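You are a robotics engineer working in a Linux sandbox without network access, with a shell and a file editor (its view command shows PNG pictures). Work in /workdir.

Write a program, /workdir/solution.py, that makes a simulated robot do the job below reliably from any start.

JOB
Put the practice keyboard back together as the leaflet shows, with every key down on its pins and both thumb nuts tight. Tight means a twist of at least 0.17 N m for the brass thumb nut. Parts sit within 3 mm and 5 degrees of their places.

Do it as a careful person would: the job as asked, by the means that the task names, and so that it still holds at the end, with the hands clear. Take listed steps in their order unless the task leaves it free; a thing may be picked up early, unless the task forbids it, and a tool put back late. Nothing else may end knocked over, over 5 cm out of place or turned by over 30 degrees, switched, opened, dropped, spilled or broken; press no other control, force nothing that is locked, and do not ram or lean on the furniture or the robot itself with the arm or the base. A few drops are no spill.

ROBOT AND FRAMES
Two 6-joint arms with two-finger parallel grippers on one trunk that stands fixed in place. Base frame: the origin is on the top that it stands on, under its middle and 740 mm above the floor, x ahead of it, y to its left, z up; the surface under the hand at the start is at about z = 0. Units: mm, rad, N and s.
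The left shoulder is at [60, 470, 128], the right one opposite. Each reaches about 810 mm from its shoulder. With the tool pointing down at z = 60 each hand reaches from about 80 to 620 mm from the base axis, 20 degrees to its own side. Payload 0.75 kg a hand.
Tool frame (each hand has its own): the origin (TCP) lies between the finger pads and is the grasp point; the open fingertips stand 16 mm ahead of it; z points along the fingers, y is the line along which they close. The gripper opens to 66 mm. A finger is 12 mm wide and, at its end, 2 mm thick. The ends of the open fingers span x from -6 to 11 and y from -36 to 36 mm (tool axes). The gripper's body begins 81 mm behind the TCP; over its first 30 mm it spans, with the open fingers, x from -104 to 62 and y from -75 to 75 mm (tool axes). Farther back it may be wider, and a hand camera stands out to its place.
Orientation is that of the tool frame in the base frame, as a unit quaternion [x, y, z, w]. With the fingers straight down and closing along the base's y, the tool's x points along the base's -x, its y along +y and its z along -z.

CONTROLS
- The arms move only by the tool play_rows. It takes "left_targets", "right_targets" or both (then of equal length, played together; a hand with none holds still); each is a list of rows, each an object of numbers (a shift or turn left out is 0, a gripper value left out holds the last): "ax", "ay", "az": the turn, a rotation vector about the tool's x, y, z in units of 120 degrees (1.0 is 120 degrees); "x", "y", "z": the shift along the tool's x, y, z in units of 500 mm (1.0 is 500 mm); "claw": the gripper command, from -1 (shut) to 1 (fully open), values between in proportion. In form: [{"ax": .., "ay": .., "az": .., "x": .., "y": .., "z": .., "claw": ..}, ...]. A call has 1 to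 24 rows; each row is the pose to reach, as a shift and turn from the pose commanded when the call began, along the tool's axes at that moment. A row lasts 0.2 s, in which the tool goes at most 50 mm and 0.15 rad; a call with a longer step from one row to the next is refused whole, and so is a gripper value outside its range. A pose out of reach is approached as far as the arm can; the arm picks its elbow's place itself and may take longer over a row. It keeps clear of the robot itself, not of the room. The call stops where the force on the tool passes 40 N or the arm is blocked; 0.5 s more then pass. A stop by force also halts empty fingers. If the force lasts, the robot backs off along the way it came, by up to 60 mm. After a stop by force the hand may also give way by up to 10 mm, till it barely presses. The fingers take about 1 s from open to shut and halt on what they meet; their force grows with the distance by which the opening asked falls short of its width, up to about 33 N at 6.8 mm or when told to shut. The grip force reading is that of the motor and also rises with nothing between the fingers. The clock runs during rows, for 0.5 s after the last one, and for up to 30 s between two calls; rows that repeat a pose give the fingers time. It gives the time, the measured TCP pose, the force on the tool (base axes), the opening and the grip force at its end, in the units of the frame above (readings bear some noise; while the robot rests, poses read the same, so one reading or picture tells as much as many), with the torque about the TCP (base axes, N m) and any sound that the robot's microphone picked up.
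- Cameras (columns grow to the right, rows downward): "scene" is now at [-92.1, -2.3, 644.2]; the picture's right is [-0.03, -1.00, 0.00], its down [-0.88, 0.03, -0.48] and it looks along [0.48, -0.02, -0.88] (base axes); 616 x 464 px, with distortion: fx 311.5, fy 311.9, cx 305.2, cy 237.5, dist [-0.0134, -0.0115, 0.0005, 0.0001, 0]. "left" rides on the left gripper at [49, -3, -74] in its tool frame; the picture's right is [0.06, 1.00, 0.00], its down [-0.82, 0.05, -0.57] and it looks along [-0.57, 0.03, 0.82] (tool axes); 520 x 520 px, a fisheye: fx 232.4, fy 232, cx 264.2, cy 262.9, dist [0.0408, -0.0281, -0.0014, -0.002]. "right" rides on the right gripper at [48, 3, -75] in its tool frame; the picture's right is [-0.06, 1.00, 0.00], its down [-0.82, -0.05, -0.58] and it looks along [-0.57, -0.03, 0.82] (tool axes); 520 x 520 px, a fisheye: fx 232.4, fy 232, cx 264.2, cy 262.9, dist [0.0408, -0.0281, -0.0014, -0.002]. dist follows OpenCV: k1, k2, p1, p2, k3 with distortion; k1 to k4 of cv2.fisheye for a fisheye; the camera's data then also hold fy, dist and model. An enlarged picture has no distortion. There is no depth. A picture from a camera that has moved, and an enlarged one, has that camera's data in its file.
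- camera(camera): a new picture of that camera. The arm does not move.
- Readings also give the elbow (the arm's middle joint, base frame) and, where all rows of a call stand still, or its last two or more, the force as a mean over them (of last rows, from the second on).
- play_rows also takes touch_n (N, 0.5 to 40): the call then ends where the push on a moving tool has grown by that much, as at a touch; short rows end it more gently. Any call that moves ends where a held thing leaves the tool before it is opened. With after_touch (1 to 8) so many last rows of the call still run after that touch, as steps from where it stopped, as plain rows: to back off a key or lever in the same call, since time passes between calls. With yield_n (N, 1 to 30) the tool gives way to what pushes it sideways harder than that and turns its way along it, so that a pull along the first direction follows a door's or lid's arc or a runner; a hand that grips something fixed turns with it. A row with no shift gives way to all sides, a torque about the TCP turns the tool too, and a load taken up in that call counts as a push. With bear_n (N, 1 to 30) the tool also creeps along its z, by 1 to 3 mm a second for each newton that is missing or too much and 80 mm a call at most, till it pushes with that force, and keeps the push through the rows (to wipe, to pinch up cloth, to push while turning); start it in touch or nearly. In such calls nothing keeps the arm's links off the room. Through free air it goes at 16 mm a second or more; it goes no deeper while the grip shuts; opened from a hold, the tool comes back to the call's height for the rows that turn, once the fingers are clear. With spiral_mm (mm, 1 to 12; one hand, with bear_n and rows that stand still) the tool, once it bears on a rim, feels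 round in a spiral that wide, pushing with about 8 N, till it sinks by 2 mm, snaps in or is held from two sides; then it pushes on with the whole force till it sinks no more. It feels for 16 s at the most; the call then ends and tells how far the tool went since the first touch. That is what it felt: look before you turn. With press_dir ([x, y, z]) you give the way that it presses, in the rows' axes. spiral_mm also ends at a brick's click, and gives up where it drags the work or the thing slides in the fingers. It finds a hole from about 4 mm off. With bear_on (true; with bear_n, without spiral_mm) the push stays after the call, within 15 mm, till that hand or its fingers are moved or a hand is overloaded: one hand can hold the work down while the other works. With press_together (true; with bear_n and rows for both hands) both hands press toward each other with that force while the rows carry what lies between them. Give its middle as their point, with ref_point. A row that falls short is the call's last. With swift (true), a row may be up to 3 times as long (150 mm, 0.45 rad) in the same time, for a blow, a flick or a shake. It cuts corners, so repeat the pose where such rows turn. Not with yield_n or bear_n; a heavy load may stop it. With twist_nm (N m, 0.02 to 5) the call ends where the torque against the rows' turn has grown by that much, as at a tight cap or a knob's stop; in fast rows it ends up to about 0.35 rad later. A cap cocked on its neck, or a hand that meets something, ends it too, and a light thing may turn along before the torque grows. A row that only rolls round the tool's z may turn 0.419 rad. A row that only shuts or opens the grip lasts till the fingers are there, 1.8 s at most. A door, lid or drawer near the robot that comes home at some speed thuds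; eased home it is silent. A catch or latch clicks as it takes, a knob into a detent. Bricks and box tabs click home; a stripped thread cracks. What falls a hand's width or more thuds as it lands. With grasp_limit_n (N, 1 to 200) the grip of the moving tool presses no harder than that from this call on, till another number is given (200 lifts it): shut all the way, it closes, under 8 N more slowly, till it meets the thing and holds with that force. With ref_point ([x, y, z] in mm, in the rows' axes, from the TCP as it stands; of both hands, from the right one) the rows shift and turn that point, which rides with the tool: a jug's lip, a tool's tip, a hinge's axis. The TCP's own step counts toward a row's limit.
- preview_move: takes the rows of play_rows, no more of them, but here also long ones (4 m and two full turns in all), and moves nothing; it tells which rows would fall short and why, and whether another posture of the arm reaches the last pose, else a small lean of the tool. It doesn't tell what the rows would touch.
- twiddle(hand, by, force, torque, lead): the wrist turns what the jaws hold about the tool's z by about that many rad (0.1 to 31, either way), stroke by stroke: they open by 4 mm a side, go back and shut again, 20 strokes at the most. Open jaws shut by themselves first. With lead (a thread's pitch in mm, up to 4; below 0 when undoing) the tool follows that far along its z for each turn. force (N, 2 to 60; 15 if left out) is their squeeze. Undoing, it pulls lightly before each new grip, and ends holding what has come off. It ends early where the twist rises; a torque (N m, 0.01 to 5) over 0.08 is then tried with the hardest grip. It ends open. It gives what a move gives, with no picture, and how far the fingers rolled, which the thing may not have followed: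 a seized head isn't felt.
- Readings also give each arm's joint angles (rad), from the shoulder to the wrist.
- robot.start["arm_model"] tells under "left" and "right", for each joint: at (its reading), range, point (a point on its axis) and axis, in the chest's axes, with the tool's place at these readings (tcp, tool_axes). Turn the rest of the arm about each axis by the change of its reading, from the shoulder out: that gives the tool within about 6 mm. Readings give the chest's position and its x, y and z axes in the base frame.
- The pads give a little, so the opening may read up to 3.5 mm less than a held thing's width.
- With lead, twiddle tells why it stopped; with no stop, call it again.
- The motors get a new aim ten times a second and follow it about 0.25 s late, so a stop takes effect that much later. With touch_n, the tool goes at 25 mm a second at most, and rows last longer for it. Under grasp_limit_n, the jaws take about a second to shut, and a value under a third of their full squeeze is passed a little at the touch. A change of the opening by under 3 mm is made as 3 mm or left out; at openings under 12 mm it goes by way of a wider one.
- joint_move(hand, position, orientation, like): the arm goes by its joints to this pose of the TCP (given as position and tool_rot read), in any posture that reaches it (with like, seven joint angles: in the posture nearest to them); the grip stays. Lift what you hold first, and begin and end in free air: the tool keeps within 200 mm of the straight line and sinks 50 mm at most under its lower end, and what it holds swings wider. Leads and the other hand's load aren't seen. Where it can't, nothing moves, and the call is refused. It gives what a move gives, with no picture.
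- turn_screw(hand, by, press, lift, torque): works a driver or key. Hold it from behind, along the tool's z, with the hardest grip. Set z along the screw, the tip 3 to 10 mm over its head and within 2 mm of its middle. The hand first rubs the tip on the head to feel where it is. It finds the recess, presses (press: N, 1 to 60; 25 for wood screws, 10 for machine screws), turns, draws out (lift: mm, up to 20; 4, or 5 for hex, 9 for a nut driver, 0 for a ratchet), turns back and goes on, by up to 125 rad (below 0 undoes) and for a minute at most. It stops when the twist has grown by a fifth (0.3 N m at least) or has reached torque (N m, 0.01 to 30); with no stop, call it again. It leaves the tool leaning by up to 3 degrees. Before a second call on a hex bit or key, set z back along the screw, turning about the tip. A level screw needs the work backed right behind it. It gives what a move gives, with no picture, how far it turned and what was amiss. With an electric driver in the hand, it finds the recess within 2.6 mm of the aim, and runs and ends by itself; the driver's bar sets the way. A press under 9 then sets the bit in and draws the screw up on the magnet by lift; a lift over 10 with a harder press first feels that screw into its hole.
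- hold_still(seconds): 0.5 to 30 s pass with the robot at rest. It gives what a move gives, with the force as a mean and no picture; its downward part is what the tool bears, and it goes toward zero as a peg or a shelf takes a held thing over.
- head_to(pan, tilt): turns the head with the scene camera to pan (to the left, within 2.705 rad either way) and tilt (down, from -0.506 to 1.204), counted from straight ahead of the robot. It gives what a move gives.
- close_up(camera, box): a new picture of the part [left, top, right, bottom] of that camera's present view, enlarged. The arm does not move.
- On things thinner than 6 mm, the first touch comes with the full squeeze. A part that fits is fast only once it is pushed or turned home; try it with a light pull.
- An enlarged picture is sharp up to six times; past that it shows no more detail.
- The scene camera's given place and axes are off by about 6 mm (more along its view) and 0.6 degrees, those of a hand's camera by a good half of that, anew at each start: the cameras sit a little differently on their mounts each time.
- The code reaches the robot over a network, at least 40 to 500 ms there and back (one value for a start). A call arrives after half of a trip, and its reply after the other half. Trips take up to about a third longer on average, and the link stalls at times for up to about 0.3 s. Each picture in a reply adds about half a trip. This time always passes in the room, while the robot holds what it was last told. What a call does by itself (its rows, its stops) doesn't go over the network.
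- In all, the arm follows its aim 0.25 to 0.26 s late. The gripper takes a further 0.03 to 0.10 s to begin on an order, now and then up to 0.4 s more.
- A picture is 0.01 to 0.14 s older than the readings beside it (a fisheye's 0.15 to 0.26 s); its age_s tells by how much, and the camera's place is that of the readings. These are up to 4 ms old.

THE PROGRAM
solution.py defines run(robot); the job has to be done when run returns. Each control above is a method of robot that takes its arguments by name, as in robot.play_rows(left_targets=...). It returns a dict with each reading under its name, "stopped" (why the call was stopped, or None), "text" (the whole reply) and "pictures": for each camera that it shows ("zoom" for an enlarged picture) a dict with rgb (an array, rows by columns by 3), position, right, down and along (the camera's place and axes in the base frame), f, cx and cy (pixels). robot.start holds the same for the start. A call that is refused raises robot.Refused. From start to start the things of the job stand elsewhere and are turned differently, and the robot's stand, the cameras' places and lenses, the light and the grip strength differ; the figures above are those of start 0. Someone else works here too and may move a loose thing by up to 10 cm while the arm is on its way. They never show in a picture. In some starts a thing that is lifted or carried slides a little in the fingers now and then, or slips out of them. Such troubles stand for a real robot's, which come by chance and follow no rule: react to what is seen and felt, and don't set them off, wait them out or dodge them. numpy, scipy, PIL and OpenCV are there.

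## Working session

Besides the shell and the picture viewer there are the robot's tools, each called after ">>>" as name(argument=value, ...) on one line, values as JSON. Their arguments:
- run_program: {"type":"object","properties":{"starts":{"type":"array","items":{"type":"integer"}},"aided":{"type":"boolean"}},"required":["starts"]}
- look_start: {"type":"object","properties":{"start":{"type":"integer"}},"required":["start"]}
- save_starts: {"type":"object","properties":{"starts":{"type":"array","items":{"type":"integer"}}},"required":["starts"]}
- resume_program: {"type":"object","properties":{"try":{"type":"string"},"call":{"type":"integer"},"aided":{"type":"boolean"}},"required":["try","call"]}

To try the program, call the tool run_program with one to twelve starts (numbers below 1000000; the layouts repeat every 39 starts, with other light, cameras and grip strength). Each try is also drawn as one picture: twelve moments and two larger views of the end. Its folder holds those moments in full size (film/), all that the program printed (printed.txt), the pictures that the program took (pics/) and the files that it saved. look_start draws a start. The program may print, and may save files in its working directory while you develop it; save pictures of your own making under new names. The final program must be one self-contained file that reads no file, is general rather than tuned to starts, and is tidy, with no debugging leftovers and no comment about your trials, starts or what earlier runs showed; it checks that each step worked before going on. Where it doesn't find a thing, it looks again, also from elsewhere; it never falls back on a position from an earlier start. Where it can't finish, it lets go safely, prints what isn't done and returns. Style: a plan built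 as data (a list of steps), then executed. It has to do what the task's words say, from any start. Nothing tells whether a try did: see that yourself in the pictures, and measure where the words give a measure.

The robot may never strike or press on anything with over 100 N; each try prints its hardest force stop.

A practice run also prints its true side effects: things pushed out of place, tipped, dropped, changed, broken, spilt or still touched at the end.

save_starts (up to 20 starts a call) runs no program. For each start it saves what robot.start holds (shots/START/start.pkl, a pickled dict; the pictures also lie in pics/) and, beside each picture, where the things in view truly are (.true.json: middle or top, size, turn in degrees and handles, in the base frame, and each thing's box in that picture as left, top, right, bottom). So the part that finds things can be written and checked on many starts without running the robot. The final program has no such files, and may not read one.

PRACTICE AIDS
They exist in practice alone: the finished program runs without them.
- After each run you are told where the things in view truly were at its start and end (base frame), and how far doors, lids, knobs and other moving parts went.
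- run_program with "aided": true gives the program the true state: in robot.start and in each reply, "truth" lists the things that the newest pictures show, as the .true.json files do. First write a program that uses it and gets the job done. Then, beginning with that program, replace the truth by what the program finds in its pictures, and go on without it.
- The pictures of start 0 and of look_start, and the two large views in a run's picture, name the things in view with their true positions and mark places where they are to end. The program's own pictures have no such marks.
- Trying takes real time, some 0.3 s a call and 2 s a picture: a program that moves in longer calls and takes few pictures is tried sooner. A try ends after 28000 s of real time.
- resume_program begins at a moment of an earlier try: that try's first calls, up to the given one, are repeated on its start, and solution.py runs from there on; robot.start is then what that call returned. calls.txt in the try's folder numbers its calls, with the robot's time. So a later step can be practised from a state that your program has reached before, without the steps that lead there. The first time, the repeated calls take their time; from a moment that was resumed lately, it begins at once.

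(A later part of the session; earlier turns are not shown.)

```bash
cd /workdir && cat src/d_fit.py src/e_kin.py src/g_arm.py
```

```text
# ------------------------------------------------------------ edge fitting

RANDOM = np.random.default_rng(0)
DARK, DIM = np.log(70), np.log(155)


class Edges:
    """The edge samples that one view should show of the world's first bodies, with the contrast across each."""

    def __init__(self, view, world, bodies, pitch=5.0, limit=900):
        self.view = view
        eye = view.T[:3, 3]
        found = []
        for index, (shape, T) in enumerate(world[:bodies]):
            points, facing = shape.edge_points(apply(inv(T), eye))
            pixels = view.project(apply(T, points))
            keep = np.flatnonzero(facing & view.shows(pixels, 4))
            cell = (pixels[keep] // pitch).astype(np.int64)
            tag = ((shape.owner[keep] * 16 + shape.edge[keep]) * 512 + cell[:, 0]) * 512 + cell[:, 1]
            keep = keep[np.unique(tag, return_index=True)[1]]
            found.append((np.full(len(keep), index), keep, shape.owner[keep], apply(T, points[keep]),
                          shape.along[keep] @ T[:3, :3].T, shape.sharp[shape.owner[keep]]))
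        body, sample, owner, points, along, sharp = (np.concatenate(column) for column in zip(*found))
        keep = np.sort(RANDOM.permutation(len(body))[:3 * limit])
        body, sample, owner, points, along, sharp = (c[keep] for c in (body, sample, owner, points, along, sharp))
        pixels = view.project(points)
        tangent = unit(view.project(points + 0.2 * along) - pixels)
        normal = tangent[:, ::-1] * [-1, 1]
        sides = view.rays(np.concatenate([pixels - 1.2 * normal, pixels + 1.2 * normal]))
        depth, met, solid, colour = (a.reshape(2, len(body), *a.shape[1:]) for a in trace(world, eye, sides))
        distance = np.linalg.norm(points - eye, axis=1)
        slack = 1.0 + 5 * distance / view.f[0]
        own = (met == body) & (solid == owner)
        contrast = colour[1] - colour[0]
        strength = np.linalg.norm(contrast, axis=1)
        good = own.any(0) & (own | (depth > distance - slack)).all(0) & (depth > distance - 3 * slack).all(0)
        # Where dark wood stands before something as dark, shadows decide which side is the brighter.
        dim = np.array([shape in (CHEEK, SLAT) for shape, _ in world[:bodies]])[body] & ~own.all(0) & (colour.max((0, 2)) < DIM)
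        dim &= np.linalg.norm(contrast - contrast.mean(1, keepdims=True), axis=1) < 0.3
        contrast[dim], strength[dim], sharp[dim] = 1, 0.3, 0.5 * sharp[dim]
        keep = np.flatnonzero(good & (strength > 0.2))
        keep = np.sort(keep[RANDOM.permutation(len(keep))[:limit]])
        self.body, self.sample, self.points, self.pixels = body[keep], sample[keep], points[keep], pixels[keep]
        sharp = sharp * np.where(colour.max((0, 2)) < DARK, 0.1, 1)
        self.tangent, self.normal, self.sharp = tangent[keep], normal[keep], sharp[keep]
        self.contrast, self.strength, self.dim = unit(contrast[keep]), strength[keep], dim[keep]
        self.shiny = np.array([shape is NUT for shape, _ in world[:bodies]])[self.body]
        self.scale = distance[keep] / view.f[0]
        self.slope = np.stack([np.sum((view.project(self.points + 0.1 * axis) - self.pixels) * self.normal, 1) * 10
                               for axis in np.eye(3)], 1)

    def __len__(self):
        return len(self.body)

    def jacobian(self, pivot):
        """Pixels that each sample moves across its edge for a step of its body."""
        return np.hstack([self.slope, np.cross(self.points - pivot, self.slope)])

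    def profiles(self, reach):
        """Contrast of the expected kind at each whole pixel across each edge, out to reach.

        Polished brass mirrors what is round it: only its hue is to be counted on, not its brightness.
        """
        if not len(self):
            return np.zeros((0, 2 * reach + 1))
        offsets = np.arange(-reach - 1, reach + 2)
        line = self.pixels[:, None] + offsets[None, :, None] * self.normal[:, None]
        colours = sum(self.view.colours(line + t * self.tangent[:, None]) for t in (-1.3, 0, 1.3)) / 3
        change = colours[:, 2:] - colours[:, :-2]
        along = np.einsum('nsc,nc->ns', change, self.contrast)
        along = np.maximum(along, -along * self.dim[:, None])
        if self.shiny.any():
            hue = (self.contrast - self.contrast.mean(1, keepdims=True)) * self.strength[:, None]
            tinted = np.einsum('nsc,nc->ns', change, unit(hue)) / (np.linalg.norm(change, axis=2) + 1e-3)
            trust = np.where(np.linalg.norm(hue, axis=1, keepdims=True) > 0.45, np.clip(0.65 + tinted, 0, 1), 0.85)
            along[self.shiny] = (trust * np.linalg.norm(change, axis=2))[self.shiny]
        likeness = along / (np.linalg.norm(change, axis=2) + 1e-3)
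        return along * likeness ** 2 * self.view.shows(line[:, 1:-1], 1)

    def support(self, profiles):
        """Profiles as a share, from 0 to 1, of a convincing edge."""
        return (1 - np.exp(-(profiles / (0.05 + 0.1 * self.strength[:, None])) ** 1.5)) * np.where(self.shiny, 0.8, 1)[:, None]

    def match(self, reach):
        """Offset in pixels to the picture's edge at each sample, and how convincing it is."""
        profiles = self.profiles(reach + 1)
        left, mid, right = profiles[:, :-2], profiles[:, 1:-1], profiles[:, 2:]
        offsets = np.arange(-reach, reach + 1)
        merit = np.sqrt(mid) * ((mid >= left) & (mid > right)) / (1 + (offsets / (0.6 * reach)) ** 2)
        rows, best = np.arange(len(self)), merit.argmax(1)
        a, b, c = left[rows, best], mid[rows, best], right[rows, best]
        fine = np.clip(0.5 * (c - a) / np.maximum(2 * b - a - c, 1e-6), -0.5, 0.5)
        return offsets[best] + fine, self.support(b[:, None])[:, 0] * (merit[rows, best] > 0)


def search_step(edge_sets, pivot, scale, rounds=6, count=500):
    """The step that lays most samples on edges, by a shrinking random search; scale's columns span likely steps."""
    J = np.vstack([e.jacobian(pivot) for e in edge_sets]) @ scale
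    reach = int(np.clip(2.5 * np.percentile(np.linalg.norm(J, axis=1), 80), 4, 70))
    support = np.vstack([e.support(e.profiles(reach)) * e.sharp[:, None] for e in edge_sets]).astype(np.float32)
    support[:, [0, -1]] = 0
    base = np.arange(len(J))[:, None] * support.shape[1]
    steps, width = np.zeros((1, 6)), 1.0
    for _ in range(rounds):
        blur = max(0.7, 0.1 * reach * width)
        soft = cv2.GaussianBlur(cv2.dilate(support, np.ones((1, 2 * int(blur / 2) + 1))), (2 * int(2.5 * blur) + 1, 1), blur)
        parents = steps[RANDOM.integers(len(steps), size=count)]
        steps = np.vstack([steps, parents + width * RANDOM.normal(size=(count, 6))])
        at = np.clip(np.rint(J @ steps.T) + reach, 0, 2 * reach).astype(int)
        merit = soft.ravel()[base + at].mean(0)
        merit *= 1 - 0.006 * np.sum(steps ** 2, 1)
        steps = steps[np.argsort(-merit)[:12]]
        width *= 0.52
    return scale @ steps[0]


Fit = namedtuple('Fit', 'motion score count')


def fit(views, moved, still, sigma, pivot, searches=1, limit=700, reaches=(5, 3, 2, 2), axes=np.eye(3)):
    """The motion that lays the edges of the moved bodies, taken as one, on those of the pictures.

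    sigma is the spread of that motion along and about the axes, at the pivot.  The score is the share of the edges
    that were found; that of a single part is low as well if those edges leave it free to slide or turn some way.
    """
    total, scale = np.zeros(6), block_diag(axes, axes) * sigma
    prior = np.linalg.inv(scale @ scale.T)

    def edges_now(most):
        placed = [(shape, nudged(T, total, pivot)) for shape, T in moved] + still
        return [e for e in (Edges(view, placed + view.grippers, len(moved), limit=most) for view in views) if len(e)]

    def advanced(step):
        return np.r_[total[:3] + step[:3], turn_vector(turn(step[3:]) @ turn(total[3:]))]

    score, count = 0.0, 0
    for attempt in range(searches):
        sets = edges_now(min(limit, 400 // len(views)))
        if sets:
            total = advanced(search_step(sets, pivot + total[:3], scale * 0.4 ** attempt))
    for reach in reaches:
        sets = edges_now(limit)
        if not sets:
            break
        J = np.vstack([e.jacobian(pivot + total[:3]) for e in sets])
        offset, belief = (np.concatenate(c) for c in zip(*(e.match(reach) for e in sets)))
        sharp = np.concatenate([e.sharp for e in sets])
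        noise = np.concatenate([np.hypot(0.45, 0.12 / e.scale) for e in sets])
        step = np.zeros(6)
        for tolerance in (0.7 * reach, 0.4 * reach, 0.25 * reach, 0.25 * reach):
            miss = offset - J @ step
            weight = sharp * belief / (1 + (miss / np.maximum(tolerance, noise)) ** 2) ** 2 / noise ** 2 / 6
            step = np.linalg.solve(J.T @ (J * weight[:, None]) + prior, J.T @ (weight * offset) - prior @ total)
        total = advanced(step)
        miss = offset - J @ step
        found = belief * np.exp(-0.5 * (miss / (2 * noise)) ** 2)
        score = np.sum(sharp * found) / np.sum(sharp)
        if len(moved) == 1 and moved[0][0] not in (FRAME, MAT):
            told, offered = (J.T @ (J * (share * sharp / noise ** 2 / 6)[:, None]) + np.diag(spread(2, 4) ** -2) for share in (found, 1))
            score = min(score, 0.12 + 2.5 * eigvalsh(told, offered)[0])
        count = len(J)
    return Fit(nudged(np.eye(4), total, pivot), score, count)


def best_fit(views, moved, still, sigma, pivot, enough, tries, axes=np.eye(3)):
    """The best of up to so many fits, each with a search of its own; ends at a score that is enough."""
    best = Fit(np.eye(4), 0.0, 0)
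    for attempt in range(tries):
        result = fit(views, moved, still, sigma * (1 + 0.25 * attempt), pivot, searches=2 + (attempt > 0), axes=axes)
        if result.count >= 12 and result.score > best.score:
            best = result
        if best.score > enough:
            break
    return best


def slide_to_ends(view, body, still, doubt):
    """The shift along a bar that lays its ends on edges; they are too small a share of it for a fit to search for them."""
    edges, along, reach = Edges(view, [body] + still + view.grippers, 1, pitch=1.5, limit=5000), body[1][:3, 0], 60
    pace, shifts = edges.slope @ along, np.linspace(-2, 2, 161) * doubt
    ends = np.abs(pace) > 0.6 * np.linalg.norm(edges.slope, axis=1)
    support = (edges.support(edges.profiles(reach)) * edges.sharp[:, None])[ends]
    at = np.clip(np.rint(pace[ends, None] * shifts) + reach, 0, 2 * reach).astype(int)
    merit = (np.take_along_axis(support, at, 1).sum(0) + 2) / (1 + 0.25 * (shifts / doubt) ** 2)
    return shifts[merit.argmax()] * along


# -------------------------------------------------------------- kinematics

JOINTS = [0, 1, 3, 4, 5, 6]
DOWN = np.diag([-1.0, 1.0, -1.0])


def about_y(angle):
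    c, s = np.cos(angle), np.sin(angle)
    return np.array([[c, 0, s], [0, 1, 0], [-s, 0, c]])


def about_z(angle):
    c, s = np.cos(angle), np.sin(angle)
    return np.array([[c, -s, 0], [s, c, 0], [0, 0, 1]])


class Chain:
    """Kinematics of one arm as its motors read it: waist, shoulder, elbow, forearm roll, wrist and roll."""

    def __init__(self, start, side):
        model = start['arm_model'][side]
        points, at = np.array(model['point'])[JOINTS], np.array(model['at'])[JOINTS]
        self.side, self.sign = side, 1 if side == 'left' else -1
        self.range = np.array(model['range'])[JOINTS]
        self.shoulder = points[1] + start['chest position']
        self.upper, self.fore, self.hand = np.linalg.norm(np.diff([*points[[1, 2, 4]], model['tcp']], axis=0), axis=1)
        rise = points[2] - points[1]
        self.crook = np.arctan2(rise @ about_z(-self.sign * at[0])[:, 0], rise[2]) - at[1]

    def forward(self, q):
        """The tool's pose, and the points and axes of the joints."""
        waist = about_z(-self.sign * q[0])
        elbow = self.shoulder + self.upper * (waist @ about_y(q[1] + self.crook))[:, 2]
        fore = waist @ about_y(q[1] + q[2]) @ about_z(-self.sign * q[3])
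        wrist = elbow + self.fore * fore[:, 2]
        R = fore @ about_y(q[4]) @ about_z(-self.sign * q[5])
        points = np.array([self.shoulder, self.shoulder, elbow, wrist, wrist, wrist])
        axes = np.array([-self.sign * Z, waist[:, 1], waist[:, 1], -self.sign * fore[:, 2], fore[:, 1], -self.sign * R[:, 2]])
        return pose(wrist + self.hand * R[:, 2], R), points, axes

    def pose(self, q):
        return self.forward(q)[0]

    def jacobian(self, q):
        T, points, axes = self.forward(q)
        return T, np.vstack([np.cross(axes, T[:3, 3] - points).T, axes.T])

    def solve(self, T, near=None):
        """Joint angles for a tool pose with the elbow up and the wrist bent down, or None beyond reach."""
        to_wrist = T[:3, 3] - self.hand * T[:3, 2] - self.shoulder
        span = np.linalg.norm(to_wrist)
        cos = (span ** 2 - self.upper ** 2 - self.fore ** 2) / (2 * self.upper * self.fore)
        if abs(cos) > 1:
            return None
        bend, swing = np.arccos(cos), np.arctan2(to_wrist[1], to_wrist[0])
        lean = np.arccos(to_wrist[2] / span) - np.arctan2(self.fore * np.sin(bend), self.upper + self.fore * cos)
        W = (about_z(swing) @ about_y(lean + bend)).T @ T[:3, :3]
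        q = np.array([-self.sign * swing, lean - self.crook, bend + self.crook, -self.sign * np.arctan2(W[1, 2], W[0, 2]),
                      np.arccos(np.clip(W[2, 2], -1, 1)), -self.sign * np.arctan2(W[2, 1], -W[2, 0])])
        if near is not None:
            q[[3, 5]] += 2 * np.pi * np.rint((near - q)[[3, 5]] / (2 * np.pi))
        return q

    def room(self, q):
        """How far in rad the joints are from a limit, a straight elbow or a straight wrist."""
        if q is None:
            return -1.0
        return min(np.min(q - self.range[:, 0]), np.min(self.range[:, 1] - q), q[2] - self.crook, q[4] - 0.15)

    def angles(self, reply):
        """Joint angles from a reading, sharpened by the finer reading of the tool's place."""
        q = np.array(reply[self.side + '_joint angles'])[JOINTS]
        T, J = self.jacobian(q)
        seen = pose(reply[self.side + '_position'], Rotation.from_quat(reply[self.side + '_tool_rot']).as_matrix())
        weight = np.r_[[1 / 0.1] * 3, [1 / 0.0007] * 3]
        A = np.vstack([J * weight[:, None], np.eye(6) / 0.0004])
        return q + np.linalg.lstsq(A, np.r_[step_between(T, seen) * weight, np.zeros(6)], rcond=None)[0]


# ----------------------------------------------------------------- the arms

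ERROR_SPREAD = np.r_[[0.04] * 6, 8, 8, spread(3.5, 0.4)]
# For each joint: how far it trails its command and how much that scatters, in rad, and its stiffness in N mm per rad.
FRICTION = np.array([5.8, 12.5, 8.8, 2.2, 2.5, 5.0]) / 1000
SCATTER = np.array([1.5, 2.2, 4.0, 2.0, 4.0, 2.8]) / 1000
STIFFNESS = np.array([150, 150, 90, 30, 30, 10]) * 1000.0
ASTRAY = (40, 7)


class Trouble(Exception):
    """Something went otherwise than planned; the step may be tried again."""


class Arm:
    """One arm: its readings, their calibrated errors, and moves that allow for the friction in its joints.

    q are the joint angles as read and aim those last commanded.  lag holds, for each joint, its offset from its
    command and its friction, as learned from the last moves.  Poses are true ones, in the bench's world.
    """

    def __init__(self, robot, side):
        self.robot, self.side, self.chain, self.other = robot, side, Chain(robot.start, side), None
        self._read(robot.start)
        self.mount = inv(self.chain.pose(self.q)) @ View(robot.start['pictures'][side]).T
        self.errors, self.sightings = np.zeros(len(ERROR_SPREAD)), []
        self.lag = np.c_[np.zeros(6), FRICTION]
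        self.lag_doubt = np.array([np.diag([0.004, 0.2 * f]) ** 2 for f in FRICTION])
        self.aim = self._command(self.q)

    def _read(self, reply):
        self.q, self.gap = self.chain.angles(reply), reply[self.side + '_finger_gap']
        self.reply = reply

    def _sag(self, q):
        """How far the joints hang below their command."""
        points = self.chain.forward(q)[1]
        return np.array([0, np.hypot(*(points[3] - points[1])[:2]) / 24000, np.hypot(*(points[3] - points[2])[:2]) / 30000, 0, 0, 0])

    def pose(self, q=None, errors=None):
        errors = self.errors if errors is None else errors
        return shifted(self.chain.pose((self.q if q is None else q) + errors[:6]), np.r_[errors[6:8], 0])

    def eye(self, q=None, errors=None):
        """The pose of the hand's camera."""
        errors = self.errors if errors is None else errors
        return self.pose(q, errors) @ nudged(self.mount, errors[8:], self.mount[:3, 3])

    def solve(self, T):
        """The readings at which the tool has this pose, or None beyond reach."""
        q = None if T is None else self.chain.solve(shifted(T, -np.r_[self.errors[6:8], 0]))
        return None if q is None else (q - self.errors[:6] + np.pi) % (2 * np.pi) - np.pi

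    def room(self, T):
        return self.chain.room(self.solve(T))

    def pointing(self, point, distance, tilt, roll, swing=0):
        """The pose that points at a point from a distance, with the roll joint at this angle; None beyond reach.

        The tool leans by tilt degrees toward the shoulder, or toward a bearing that is swing degrees from it.
        """
        R = turn(Z, heading(self.chain.shoulder - point) + swing) @ turn(Y, tilt) @ DOWN
        q = self.solve(backed(pose(point, R), distance))
        return None if q is None else self.pose(np.r_[q[:5], roll])

    def learn(self, eye, pivot):
        """Improves the errors of the joints, the base and the camera's mount with the camera's true pose just now."""
        self.sightings.append((self.q, eye, pivot))

        def misses(x):
            steps = [step_between(self.eye(q, x * ERROR_SPREAD), T, point) for q, T, point in self.sightings]
            return np.r_[(steps / spread(0.3, 0.12)).ravel(), x]

        result = least_squares(misses, self.errors / ERROR_SPREAD, loss='soft_l1', f_scale=2.0)
        self.errors = result.x * ERROR_SPREAD
        log('learn', self.side, 'rms %.2f' % np.sqrt(np.mean(result.fun ** 2)), self.errors[:6] * 1000, self.errors[6:11], np.degrees(self.errors[11:]))  # dbg

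    def _run(self, rows, **options):
        """Plays rows and tells why they were stopped, if they were; both arms then hold the poses that they read."""
        reply = self.robot.play_rows(**{self.side + '_targets': rows}, **options)
        for arm in (self, self.other):
            arm._read(reply)
            if reply['stopped']:
                arm._take_aim(arm.q - 0.2 * arm._sag(arm.q))
        if reply['stopped']:  # dbg
            log('STOP', self.side, self.reply['stopped'], self.reply[self.side + '_ft_force'], self.gap)  # dbg
        return reply['stopped']

    def _take_aim(self, aim):
        """Notes a command that is only roughly known."""
        self.aim, self.lag[:, 0] = aim, 0
        self.lag_doubt += np.diag([0.005, 0]) ** 2

    def _command(self, q):
        return q - self._sag(q) - self.lag[:, 0]

    def play(self, aims):
        """Plays these joint commands, with as many rows between them as their distance needs."""
        path = [self.aim]
        for aim in aims:
            start, count = path[-1], 0
            while True:
                count += 1
                steps = np.linspace(start, aim, count + 1)
                poses = [self.chain.pose(q) for q in steps]
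                if all(np.all(np.array(apart(a, b)) < (40, 8)) for a, b in zip(poses, poses[1:])):
                    break
                count += count // 3
            path += list(steps[1:])
        for done in range(1, len(path), 24):
            origin, rows = inv(self.chain.pose(self.aim)), []
            for aim in path[done:done + 24]:
                D = origin @ self.chain.pose(aim)
                values = np.r_[D[:3, 3] / 500, turn_vector(D[:3, :3]) / np.radians(120)]
                rows.append(dict(zip(('x', 'y', 'z', 'ax', 'ay', 'az'), values.tolist())))
            if why := self._run(rows):
                raise Trouble(f'the {self.side} arm was stopped: {why}')
            self.aim = aim

    def follow(self, path):
        """Goes roughly through these joint angles, in free air; ending far off, it has lost track of its command."""
        self.play([self._command(q) for q in (*path, path[-1])])
        self.lag_doubt += np.diag([0.003, 0.0005]) ** 2
        log('  follow', self.side, ((self.q - path[-1]) * 1000).round(), np.array(apart(self.pose(), self.pose(path[-1]))))  # dbg
        if np.any(np.array(apart(self.pose(), self.pose(path[-1]))) > ASTRAY):
            self._take_aim(self.q - self._sag(self.q))
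            self.play([self._command(path[-1])] * 2)
            log('  ASTRAY', self.side, ((self.q - path[-1]) * 1000).round())  # dbg

    def reach(self, T):
        q = self.solve(T)
        if self.chain.room(q) < 0:
            raise Trouble(f'a pose is out of the reach of the {self.side} arm')
        return q

    def glide(self, T, press=None):
        """Goes to T in a straight line; each joint that has to move first takes up its friction.

        Where the tool may be in touch, press is the force in N with which it is to bear down.
        """
        start = self.pose()
        shares = np.linspace(0, 1, int(apart(start, T)[0] / 6) + 3)
        path = [self.q] + [self.reach(blend(start, T, share)) for share in (*shares[1:], 1)]
        way = np.sign(path[-1] - self.q) * (np.abs(path[-1] - self.q) > SCATTER / 2)
        lead = way * self.lag[:, 1] - (press or 0) * self.chain.jacobian(self.q)[1][2] / STIFFNESS
        self.play([self._command(q) + lead for q in path])
        if press is None:
            self._note_lag(way, np.clip(self.q - path[-1], -3 * SCATTER, 3 * SCATTER))
        log('  glide', self.side, press, step_between(T, self.pose()) * [1, 1, 1, 57.3, 57.3, 57.3], ((self.q - path[-1]) * 1000).round(), 'F', self.reply[self.side + '_ft_force'])  # dbg

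    def _note_lag(self, way, miss):
        """A Kalman update of each joint's offset and friction, from how far it missed its goal when going this way."""
        effect = np.c_[np.abs(way), -way]
        shared = np.einsum('jab,jb->ja', self.lag_doubt, effect)
        gain = shared / (np.sum(shared * effect, 1) + SCATTER ** 2)[:, None]
        self.lag += gain * miss[:, None]
        self.lag_doubt += np.diag([0.0005, 0.0001]) ** 2 - gain[:, :, None] * shared[:, None, :]

    def bear_down(self, force):
        """Stays where it is, and bears down with this force in N."""
        self.play([self._command(self.q) - force * self.chain.jacobian(self.q)[1][2] / STIFFNESS])

    @property
    def rolled(self):
        """How far the tool is told to turn about its z, the way that tightens a nut."""
        return -self.chain.sign * self.aim[5]

    @property
    def twist(self):
        return self.reply[self.side + '_wrist_torque'][2]

    @property
    def squeeze(self):
        return self.reply[self.side + '_grasp_force']

    def roll(self, by, step, **options):
        """Turns the tool about its z in rows of up to this step; tells whether it was stopped on the way."""
        count = int(abs(by) / step) + 1
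        for done in range(0, count, 24):
            angles = by / count * np.arange(1, min(24, count - done) + 1)
            if self._run([{'az': angle / np.radians(120)} for angle in angles.tolist()], **options):
                return True
            self.aim = self.aim - self.chain.sign * angles[-1] * np.eye(6)[5]
        return False

    def grip(self, gap):
        """Opens the fingers to this gap, or shuts them with all their force."""
        claw = float(np.clip(2 * gap / OPEN - 1, -1, 1))
        self._run([{'claw': claw}] * 3)
        log('  grip', self.side, round(gap, 1), self.gap, self.reply[self.side + '_grasp_force'], self.reply['stopped'])  # dbg
```

```bash
cd /workdir && cat src/h_bench.py src/i_route.py
```

```text
# ---------------------------------------------------------------- the bench

TRAVEL_HEIGHT = 120.0
GAZES = (dict(pan=0, tilt=0.98), dict(pan=0.12, tilt=0.9), dict(pan=-0.12, tilt=1.05))
MAT_AT, LEAFLET_AT = pose((-65, 0, 0)), pose((128, 0, 0))


class Part:
    """A part and what is known of it: it lies somewhere, is in a hand, or sits in the frame.

    at is its pose in the world, in its holder's tool frame or, once it has a place, in the key frame.
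    """

    def __init__(self, bench, kind):
        self.bench, self.kind = bench, kind
        self.at = self.holder = self.place = None
        self.width, self.losses, self.last_seen, self.doubted = 0.0, 0, None, False

    def _base(self):
        return self.holder.pose() if self.holder else self.bench.frame if self.place else np.eye(4)

    @property
    def T(self):
        return self._base() @ self.at

    @property
    def body(self):
        return self.kind.shape, self.T

    @property
    def middle(self):
        return apply(self.T, self.kind.shape.middle)

    def put(self, T, holder=None, place=None):
        self.holder, self.place = holder, place
        self.at = None if T is None else inv(self._base()) @ T

    def lose(self):
        self.last_seen, self.losses = self.middle, self.losses + 1
        self.put(None)


class Bench:
    """The robot's picture of the table, with the ways to look at it and to move about over it."""

    def __init__(self, robot):
        self.robot = robot
        left, right = self.arms = [Arm(robot, side) for side in ('left', 'right')]
        left.other, right.other = right, left
        self.parts = [Part(self, place.kind) for place in PLACES]
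        self.frame, self.head, self.scene_error = None, None, np.eye(4)
        self.fixtures, self.gazes = [(STAND, np.eye(4))], list(GAZES)

    def held_by(self, arm):
        return next((part for part in self.parts if part.holder is arm), None)

    def seated(self, place):
        return next((part for part in self.parts if part.place is place), None)

    def missing(self, kind=None):
        return [part for part in self.parts if part.at is None and kind in (None, part.kind)]

    def keyboard(self, without=None):
        """The frame and the parts that sit in it."""
        if self.frame is None:
            return []
        return [(FRAME, self.frame)] + [part.body for part in self.parts if part.place and part is not without]

    def surroundings(self, without=None):
        return self.fixtures + [part.body for part in self.parts if part.at is not None and not part.place and part is not without]

    def world(self, without=None):
        return self.keyboard(without) + self.surroundings(without)

    def grippers(self, *arms):
        return [body for arm in arms or self.arms for body in gripper(arm.pose(), arm.gap)]

    # ---- pictures

    def look(self, arm):
        view = View(self.robot.camera(camera=arm.side)['pictures'][arm.side])
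        view.T, view.grippers = arm.eye(), self.grippers()
        return view

    def peer(self, point):
        """An empty hand's view of a point, past its fingers and from as nearly straight above as the arm can reach."""
        arm = self.arms[int(point[1] < 0)]
        self.park(arm.other)
        beyond = (point + 50 * unit(point - arm.chain.shoulder)) * [1, 1, 0]
        for drawn, tilt in product(np.arange(0, 1, 0.1), (0, 15, 30)):
            T = arm.pointing(beyond * (1 - drawn) + drawn * np.array([300, 150 * arm.chain.sign, 0]), 160, tilt, 0)
            if arm.room(T) > 0.1 and clearance(apply(T, gripper_skin(OPEN)), self.world()) > 20:
                break
        self.travel(arm, T)
        arm.grip(OPEN)
        return self.look(arm)

    def overview(self):
        """The work area as the head camera sees it, enlarged, with the hands out of the way."""
        for arm in self.arms:
            self.park(arm)
        self.robot.head_to(**self.gazes[0])
        self.head = whole = View(self.robot.camera(camera='scene')['pictures']['scene'])
        outline = whole.project([(x, y, 0) for x in WORK_AREA[0] for y in (*WORK_AREA[1], 0)])
        low, high = np.maximum(outline.min(0), 0), np.minimum(outline.max(0), whole.size)
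        size = (high - low) / [3, 2]
        boxes = [np.r_[np.maximum(low + size * cell - 8, 0), np.minimum(low + size * np.add(cell, 1) + 8, whole.size)]
                 for cell in np.ndindex(3, 2)]
        view = mosaic([self.robot.close_up(camera='scene', box=box.tolist())['pictures']['zoom'] for box in boxes])
        view.T, view.grippers = self.scene_error @ view.T, self.grippers()
        return view

    def _register(self, view, doubt, without):
        """The motion that lays the keyboard on a picture of it, or None if it isn't made out there."""
        pivot, keyboard = apply(self.frame, FRAME.middle), self.keyboard(without)
        rest = self.surroundings() + ([without.body] if without and without.place else [])
        rough = best_fit([view], keyboard, rest, doubt, pivot, 0.5, 4)
        if rough.score < 0.3:
            log('register failed %.2f' % rough.score)  # dbg
            keep('frame', view, self.world())  # dbg
            return None
        frame, *seated = ((shape, rough.motion @ T) for shape, T in keyboard)
        fine = fit([view], [frame], seated + rest, spread(0.7, 0.3), pivot, searches=0, reaches=(3, 2, 2))
        log('  frame %.2f %.2f' % (rough.score, fine.score), fine.count, step_between(np.eye(4), fine.motion @ rough.motion, pivot) * [1, 1, 1, 57.3, 57.3, 57.3])  # dbg
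        return fine.motion @ rough.motion

    def sight_frame(self, view, without=None):
        """Measures the frame's pose anew from a picture."""
        for doubt in (spread(1.5, 0.4), spread((5, 5, 2), (0.5, 0.5, 1.5))):
            if (motion := self._register(view, doubt, without)) is not None:
                self.frame = motion @ self.frame
                return
        raise Trouble('the frame is not where it was')

    def find_frame(self, view):
        """Finds the frame again, in ever wider rings round where it was."""
        pivot, rest = apply(self.frame, FRAME.middle), self.surroundings()
        for count in range(60):
            start = pose(16 * np.sqrt(count) * turn(Z, 137.5 * count)[0])
            result = fit([view], [(shape, start @ T) for shape, T in self.keyboard()], rest, spread((8, 8, 1), (0.2, 0.2, 3)),
                         apply(start, pivot), searches=3, limit=400)
            if result.score > 0.4:
                self.frame = result.motion @ start @ self.frame
                return self.sight_frame(view)
        raise Trouble('the frame was not found again')

    def glance(self, without=None):
        """A list with the head camera's enlarged view of the keyboard, set right by the frame; empty if that fails."""
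        outline = self.head.project(apply(self.frame, np.vstack([FRAME.corners, FRAME.corners + 25 * Z])))
        box = np.r_[np.maximum(outline.min(0) - 3, 0), np.minimum(outline.max(0) + 3, self.head.size)]
        view = View(self.robot.close_up(camera='scene', box=box.tolist())['pictures']['zoom'])
        view.T, view.grippers = self.scene_error @ view.T, self.grippers()
        motion = self._register(view, spread(1.5, 0.4), without)
        if motion is None:
            return []
        view.T = inv(motion) @ view.T
        return [view]

    def sight(self, views, part, doubt, tries=3, slide=0):
        """Measures a part's pose anew from pictures; gives the share of its edges that were found.

        For a held part, doubt counts along the tool's axes and about the pinch.  With slide, the last view is
        searched for the part's ends, about so many mm either way.
        """
        shape, T = part.body
        still, about = self.world(part), part.holder.pose() @ pose(PINCH) if part.holder else pose(part.middle)
        result = best_fit(views, [(shape, T)], still, doubt, about[:3, 3], 0.55, tries, about[:3, :3])
        if slide:
            T = shifted(result.motion @ T, slide_to_ends(views[-1], (shape, result.motion @ T), still, slide))
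            result = best_fit(views, [(shape, T)], still, np.minimum(doubt, spread(1, 2.5)), about[:3, 3], 0.55, tries, about[:3, :3])
        log('  sight', part.kind.name, '%.2f' % result.score, result.count, step_between(part.T, result.motion @ T, part.middle) * [1, 1, 1, 57.3, 57.3, 57.3])  # dbg
        if result.score > 0.33:
            part.put(result.motion @ T, part.holder, part.place)
        for view in views:  # dbg
            keep('sight', view, [part.body] + self.world(part))  # dbg
        return result.score

    # ---- moving about

    def skin(self, arm):
        """Points all over a hand and what it holds, in its tool frame."""
        part = self.held_by(arm)
        return np.vstack([gripper_skin(arm.gap)] + ([apply(part.at, part.kind.skin)] if part else []))

    def _raised(self, arm, q, height):
        """Joint angles like q, with the hand and its load at least this high, drawn in as far as that needs."""
        T = arm.pose(q)
        T = shifted(T, max(0, height - apply(T, self.skin(arm))[:, 2].min()) * Z)
        inward = unit((arm.chain.shoulder - T[:3, 3]) * [1, 1, 0])
        for drawn in range(0, 200, 10):
            raised = arm.solve(shifted(T, drawn * inward))
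            if raised is not None and raised[2] > min(q[2], arm.chain.crook + 0.35):
                raised[[3, 5]] += 2 * np.pi * np.rint((q - raised)[[3, 5]] / (2 * np.pi))
                return np.clip(raised, *(arm.chain.range + [0.05, -0.05]).T)
        return q

    def _margin(self, arm, path, skin, bodies):
        """The least clearance along a path, beyond what is wanted there; less is wanted close to its ends."""
        poses = [arm.pose(q) for a, b in zip(path, path[1:]) for q in np.linspace(a, b, int(np.abs(b - a).max() / 0.07) + 4)]
        found = np.array([clearance(apply(T, skin), bodies) for T in poses])
        ends = [found[end] - 2 + 0.15 * np.array([np.sum(apart(T, poses[end])) for T in poses]) for end in (0, -1)]
        return np.min(found - np.minimum(np.minimum(*ends), 18))

    def travel(self, arm, T):
        """Takes a hand to about this pose by a way that keeps it and its load clear of everything."""
        goal = arm.reach(T)
        skin, bodies = self.skin(arm), self.world(self.held_by(arm)) + self.grippers(arm.other)
        paths = [[]] if np.all(np.array(apart(arm.pose(), T)) < (90, 40)) and np.abs(goal - arm.q).max() < 1 else []
        aside = arm.solve(pose((260, 330 * arm.chain.sign, 260), DOWN))
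        for height in TRAVEL_HEIGHT + np.array([0, 50, 110]):
            out, back = self._raised(arm, arm.q, height), self._raised(arm, goal, height)
            paths += [[out, back], [out, np.r_[aside[:5], out[5]], np.r_[aside[:5], back[5]], back]]
        best = -np.inf, None
        for via in paths:
            best = max(best, (self._margin(arm, [arm.q, *via, goal], skin, bodies), via), key=first)
            if best[0] >= 0:
                break
        log('  travel', arm.side, T[:3, 3].round(), 'via', len(best[1]), 'margin %.1f' % best[0], 'q', goal)  # dbg
        arm.follow([*best[1], goal])

    def park(self, arm):
        T = pose((280, 470 * arm.chain.sign, 280), DOWN)
        if apart(arm.pose(), T)[0] > 40:
            self.travel(arm, T)


# -------------------------------------------------------- grasps and routes

LEANS = (0, 15, -15, 30, -30)
SPARE_GAP, RELEASE_GAP, CLOTH_HEIGHT, HAND_OVER_COST = 18.0, 6.0, 60.0, 7.0

# The tool's pose in the part's frame, the part's width between the fingers, and how little the grasp is liked.
Grasp = namedtuple('Grasp', 'tool width cost')
# An arm takes the part with a grasp: from the other hand, which then holds it at the meeting pose, or from where it
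# lies, with the tool tilted sideways by some degrees if something stands close beside it.
Leg = namedtuple('Leg', 'arm grasp meeting tilt', defaults=(None, 0))


def nut_grasps():
    """Grasps across a nut's head: from above, and aslant for one that lies on its side."""
    for lean, yaw in product((0, 6, -6, 12, -12, 48, -48, 60, -60, 72, -72), range(0, 360, 30)):
        R = turn(Z, yaw) @ turn(Y, lean) @ DOWN
        yield Grasp(pose(NUT_HEAD - R @ PINCH, R), NUT_WIDTH, abs(lean) / 20 + 2 * (lean < -20))


def bar_grasps(kind):
    """Grasps across a part from each of its long faces, with the camera to either end and the tool leaning or not."""
    skin = kind.shape.skin(1.5)
    for face, (rank, station), depth in product(ANY_FACE, enumerate(kind.stations), kind.depths):
        section = skin[np.abs(skin[:, 0] - station) < 6] @ face.T
        top, depth = section[:, 2].max(), min(depth, np.ptp(section[:, 2]) - 1.5)
        across = section[section[:, 2] > top - depth, 1]
        for yaw, lean in product((0, 180), LEANS):
            R = turn(Z, yaw) @ turn(Y, lean) @ DOWN
            point = np.array([station, (across.min() + across.max()) / 2, top - depth + 5.5 * abs(R[2, 0])])
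            cost = 0.5 * rank + abs(lean) / 20 + 0.15 * (12 - depth)
            tool, width = pose(R=face.T) @ pose(point - R @ TIP, R), np.ptp(across)
            if min(FINGERS[s].distance(apply(inv(tool), skin) - s * (width / 2 + 2.5) * Y).min() for s in (1, -1)) > 2:
                yield Grasp(tool, width, cost)


@cache
def grasps_of(kind):
    return sorted(nut_grasps() if kind.round else bar_grasps(kind), key=lambda grasp: grasp.cost)


def strain(arm, poses, least=1.0):
    """How little an arm likes these poses for their nearness to its limits; infinite if it can't keep them.

    least scales the margin that it has to keep from those limits.
    """
    total = 0.0
    for T in poses:
        q = arm.solve(T)
        if arm.chain.room(q) < 0.1 * least or q[2] - arm.chain.crook < 0.22 * least:
            return np.inf
        total = max(total, 12 * (0.55 - q[2] + arm.chain.crook), 8 * (0.25 - arm.chain.room(q)))
    return total


def taking_pose(part, leg):
    T = part.T @ leg.grasp.tool @ pose(TIP, turn(X, leg.tilt)) @ pose(-TIP)
    return shifted(T, 0.3 * leg.grasp.width * abs(np.radians(leg.tilt)) * Z)


def room_beside(points, bodies):
    """Clearance of these points, up to 5 mm, from all but the table and the mat."""
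    return clearance(points[points[:, 2] > 5], [body for body in bodies if body[0] is not MAT], 5.0)


def pick(bench, arm, part, grasp):
    """The cost of picking a part up with this grasp, and the leg that does it."""
    best = np.inf, None
    for tilt in (0, 7, -7):
        leg = Leg(arm, grasp, tilt=tilt)
        T, cost = taking_pose(part, leg), grasp.cost + 0.3 * abs(tilt)
        cost += 12 * abs((part.T @ grasp.tool)[2, 1])
        if T[2, 2] < -0.72 and cost < best[0]:
            cost += strain(arm, [T, backed(T, 65), shifted(T, 45 * Z)]) + 0.3 * max(0, CLOTH_HEIGHT - apply(T, PALM_SKIN)[:, 2].min())
            if cost < best[0]:
                skin, bodies = apply(T, gripper_skin(grasp.width + SPARE_GAP / 2)), bench.world(part)
                if clearance(skin, bodies, 1.0) > 0.3:
                    best = min(best, (cost + 0.8 * (5 - room_beside(skin, bodies)), leg), key=first)
    return best


def hover_height(place):
    """How far above its place a part is lined up: clear of what guides it, and of the keys."""
    return max(place.entry + 3, KEY_SEAT + KEY_HEIGHT + 4 - place.pose[2, 3])


def release_height(bench, part, tool, width):
    """How far above this pose the tool has to stay for its fingers to open."""
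    skin, bodies = apply(tool, gripper_skin(width + RELEASE_GAP)), bench.world(part)
    low, high = -0.4, 32.0
    while high - low > 0.6:
        height = 0.0 if low < 0 else (low + high) / 2
        low, high = (low, height) if clearance(skin + height * Z, bodies, 2.0) > 1.0 else (height, high)
    return high


def seating(bench, arm, part, grasp, place, drops):
    """The least cost of seating a part held so, and the pose in the frame that it then gets.

    drops remembers the release heights that were already worked out.
    """
    best = np.inf, None
    if len(part.kind.alike) == 1 and (grasp.tool[0, 3] > -15 or grasp.tool[0, 0] < 0):
        return best
    for seat in (place.pose @ alike for alike in part.kind.alike):
        tool = bench.frame @ seat @ grasp.tool
        if tool[2, 2] < (-0.2 if part.kind.round else -0.75) and abs(tool[2, 1]) < 0.2:
            cost = strain(arm, [tool, shifted(tool, (hover_height(place) + 10) * Z)], 0.6 if part.holder is arm else 1)
            if cost < best[0]:
                tag = tuple(np.rint(4 * tool + 0.123).ravel())
                if tag not in drops:
                    drops[tag] = release_height(bench, part, tool, grasp.width)
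                best = min(best, (cost + 0.3 * drops[tag] if drops[tag] < place.entry - 2 else np.inf, seat), key=first)
    return best


def meeting_pose(bench, part, giver, held, taken):
    """A pose of the part in which both hands can hold it with these grasps, or None."""
    tools = {giver: held.tool, giver.other: taken.tool}
    left, right = (tools[arm] for arm in bench.arms)
    up, across = -unit(left[:3, 2] + right[:3, 2]), apply(left, -200 * Z) - apply(right, -200 * Z)
    if np.linalg.norm(across) < 200 or left[:3, 2] @ right[:3, 2] < -0.3:
        return None
    skin, ease = gripper_skin(taken.width + SPARE_GAP), 3 * (part.holder is giver)
    for T in (taken.tool, backed(taken.tool, 30)):
        if min(shape.distance(apply(inv(B) @ T, skin)).min() for shape, B in gripper(held.tool, held.width + SPARE_GAP)) < 14 - ease:
            return None
    across = unit(across - up * (up @ across))
    level = pose(R=np.array([np.cross(across, up), across, up])) @ pose(-(left[:3, 3] + right[:3, 3]) / 2)
    for (x, z), yaw in product(((200, 130), (160, 130), (240, 140), (180, 180)), (0, 25, -25, 50, -50)):
        T = pose((x, 0, z), turn(Z, yaw)) @ level
        if all(strain(arm, [T @ tool, backed(T @ tool, 65)]) < 1 + ease / 2 for arm, tool in tools.items()):
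            points = np.vstack([apply(T @ left, skin), apply(T @ right, skin), apply(T, part.kind.skin)])
            if clearance(points, bench.world(part)) > 22 - ease:
                return T
    return None


def holding(part):
    return Grasp(inv(part.at), part.width, 0.0)


def route(bench, part, place):
    """The cheapest legs, with up to two hand-overs, after which a hand can seat the part; with their cost."""
    grasps, drops = grasps_of(part.kind), {}

    def cheapest(options):
        return sorted((option for option in options if option[0] < np.inf), key=first)

    def handed(one, two):
        meeting = None if one.arm is two.arm else meeting_pose(bench, part, one.arm, one.grasp, two.grasp)
        return None if meeting is None else two._replace(meeting=meeting)

    if part.holder:
        starts = [(0.0, Leg(part.holder, holding(part)))]
    else:
        starts = cheapest(pick(bench, arm, part, grasp) for arm, grasp in product(bench.arms, grasps))
    best = np.inf, []
    for cost, leg in starts:
        if cost < best[0]:
            best = min(best, (cost + seating(bench, leg.arm, part, leg.grasp, place, drops)[0], [leg]), key=first)
    if best[0] < HAND_OVER_COST + 4 or part.kind.round:
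        return best
    ends = cheapest((grasp.cost + seating(bench, arm, part, grasp, place, drops)[0], Leg(arm, grasp))
                    for arm, grasp in product(bench.arms, grasps))
    for cost, start, end in cheapest((a + b + HAND_OVER_COST, start, end) for (a, start), (b, end) in product(starts, ends)):
        if cost >= best[0]:
            return best
        if leg := handed(start, end):
            return cost, [start, leg]
    for grasp, arm in product(grasps, bench.arms):
        between = Leg(arm, grasp)
        out = next(((cost, start, leg) for cost, start in starts[:40] if (leg := handed(start, between))), None)
        back = out and next(((cost, leg) for cost, end in ends[:40] if (leg := handed(between, end))), None)
        if back:
            return min(best, (out[0] + grasp.cost + back[0] + 2 * HAND_OVER_COST, [*out[1:], back[1]]), key=first)
    return best
```

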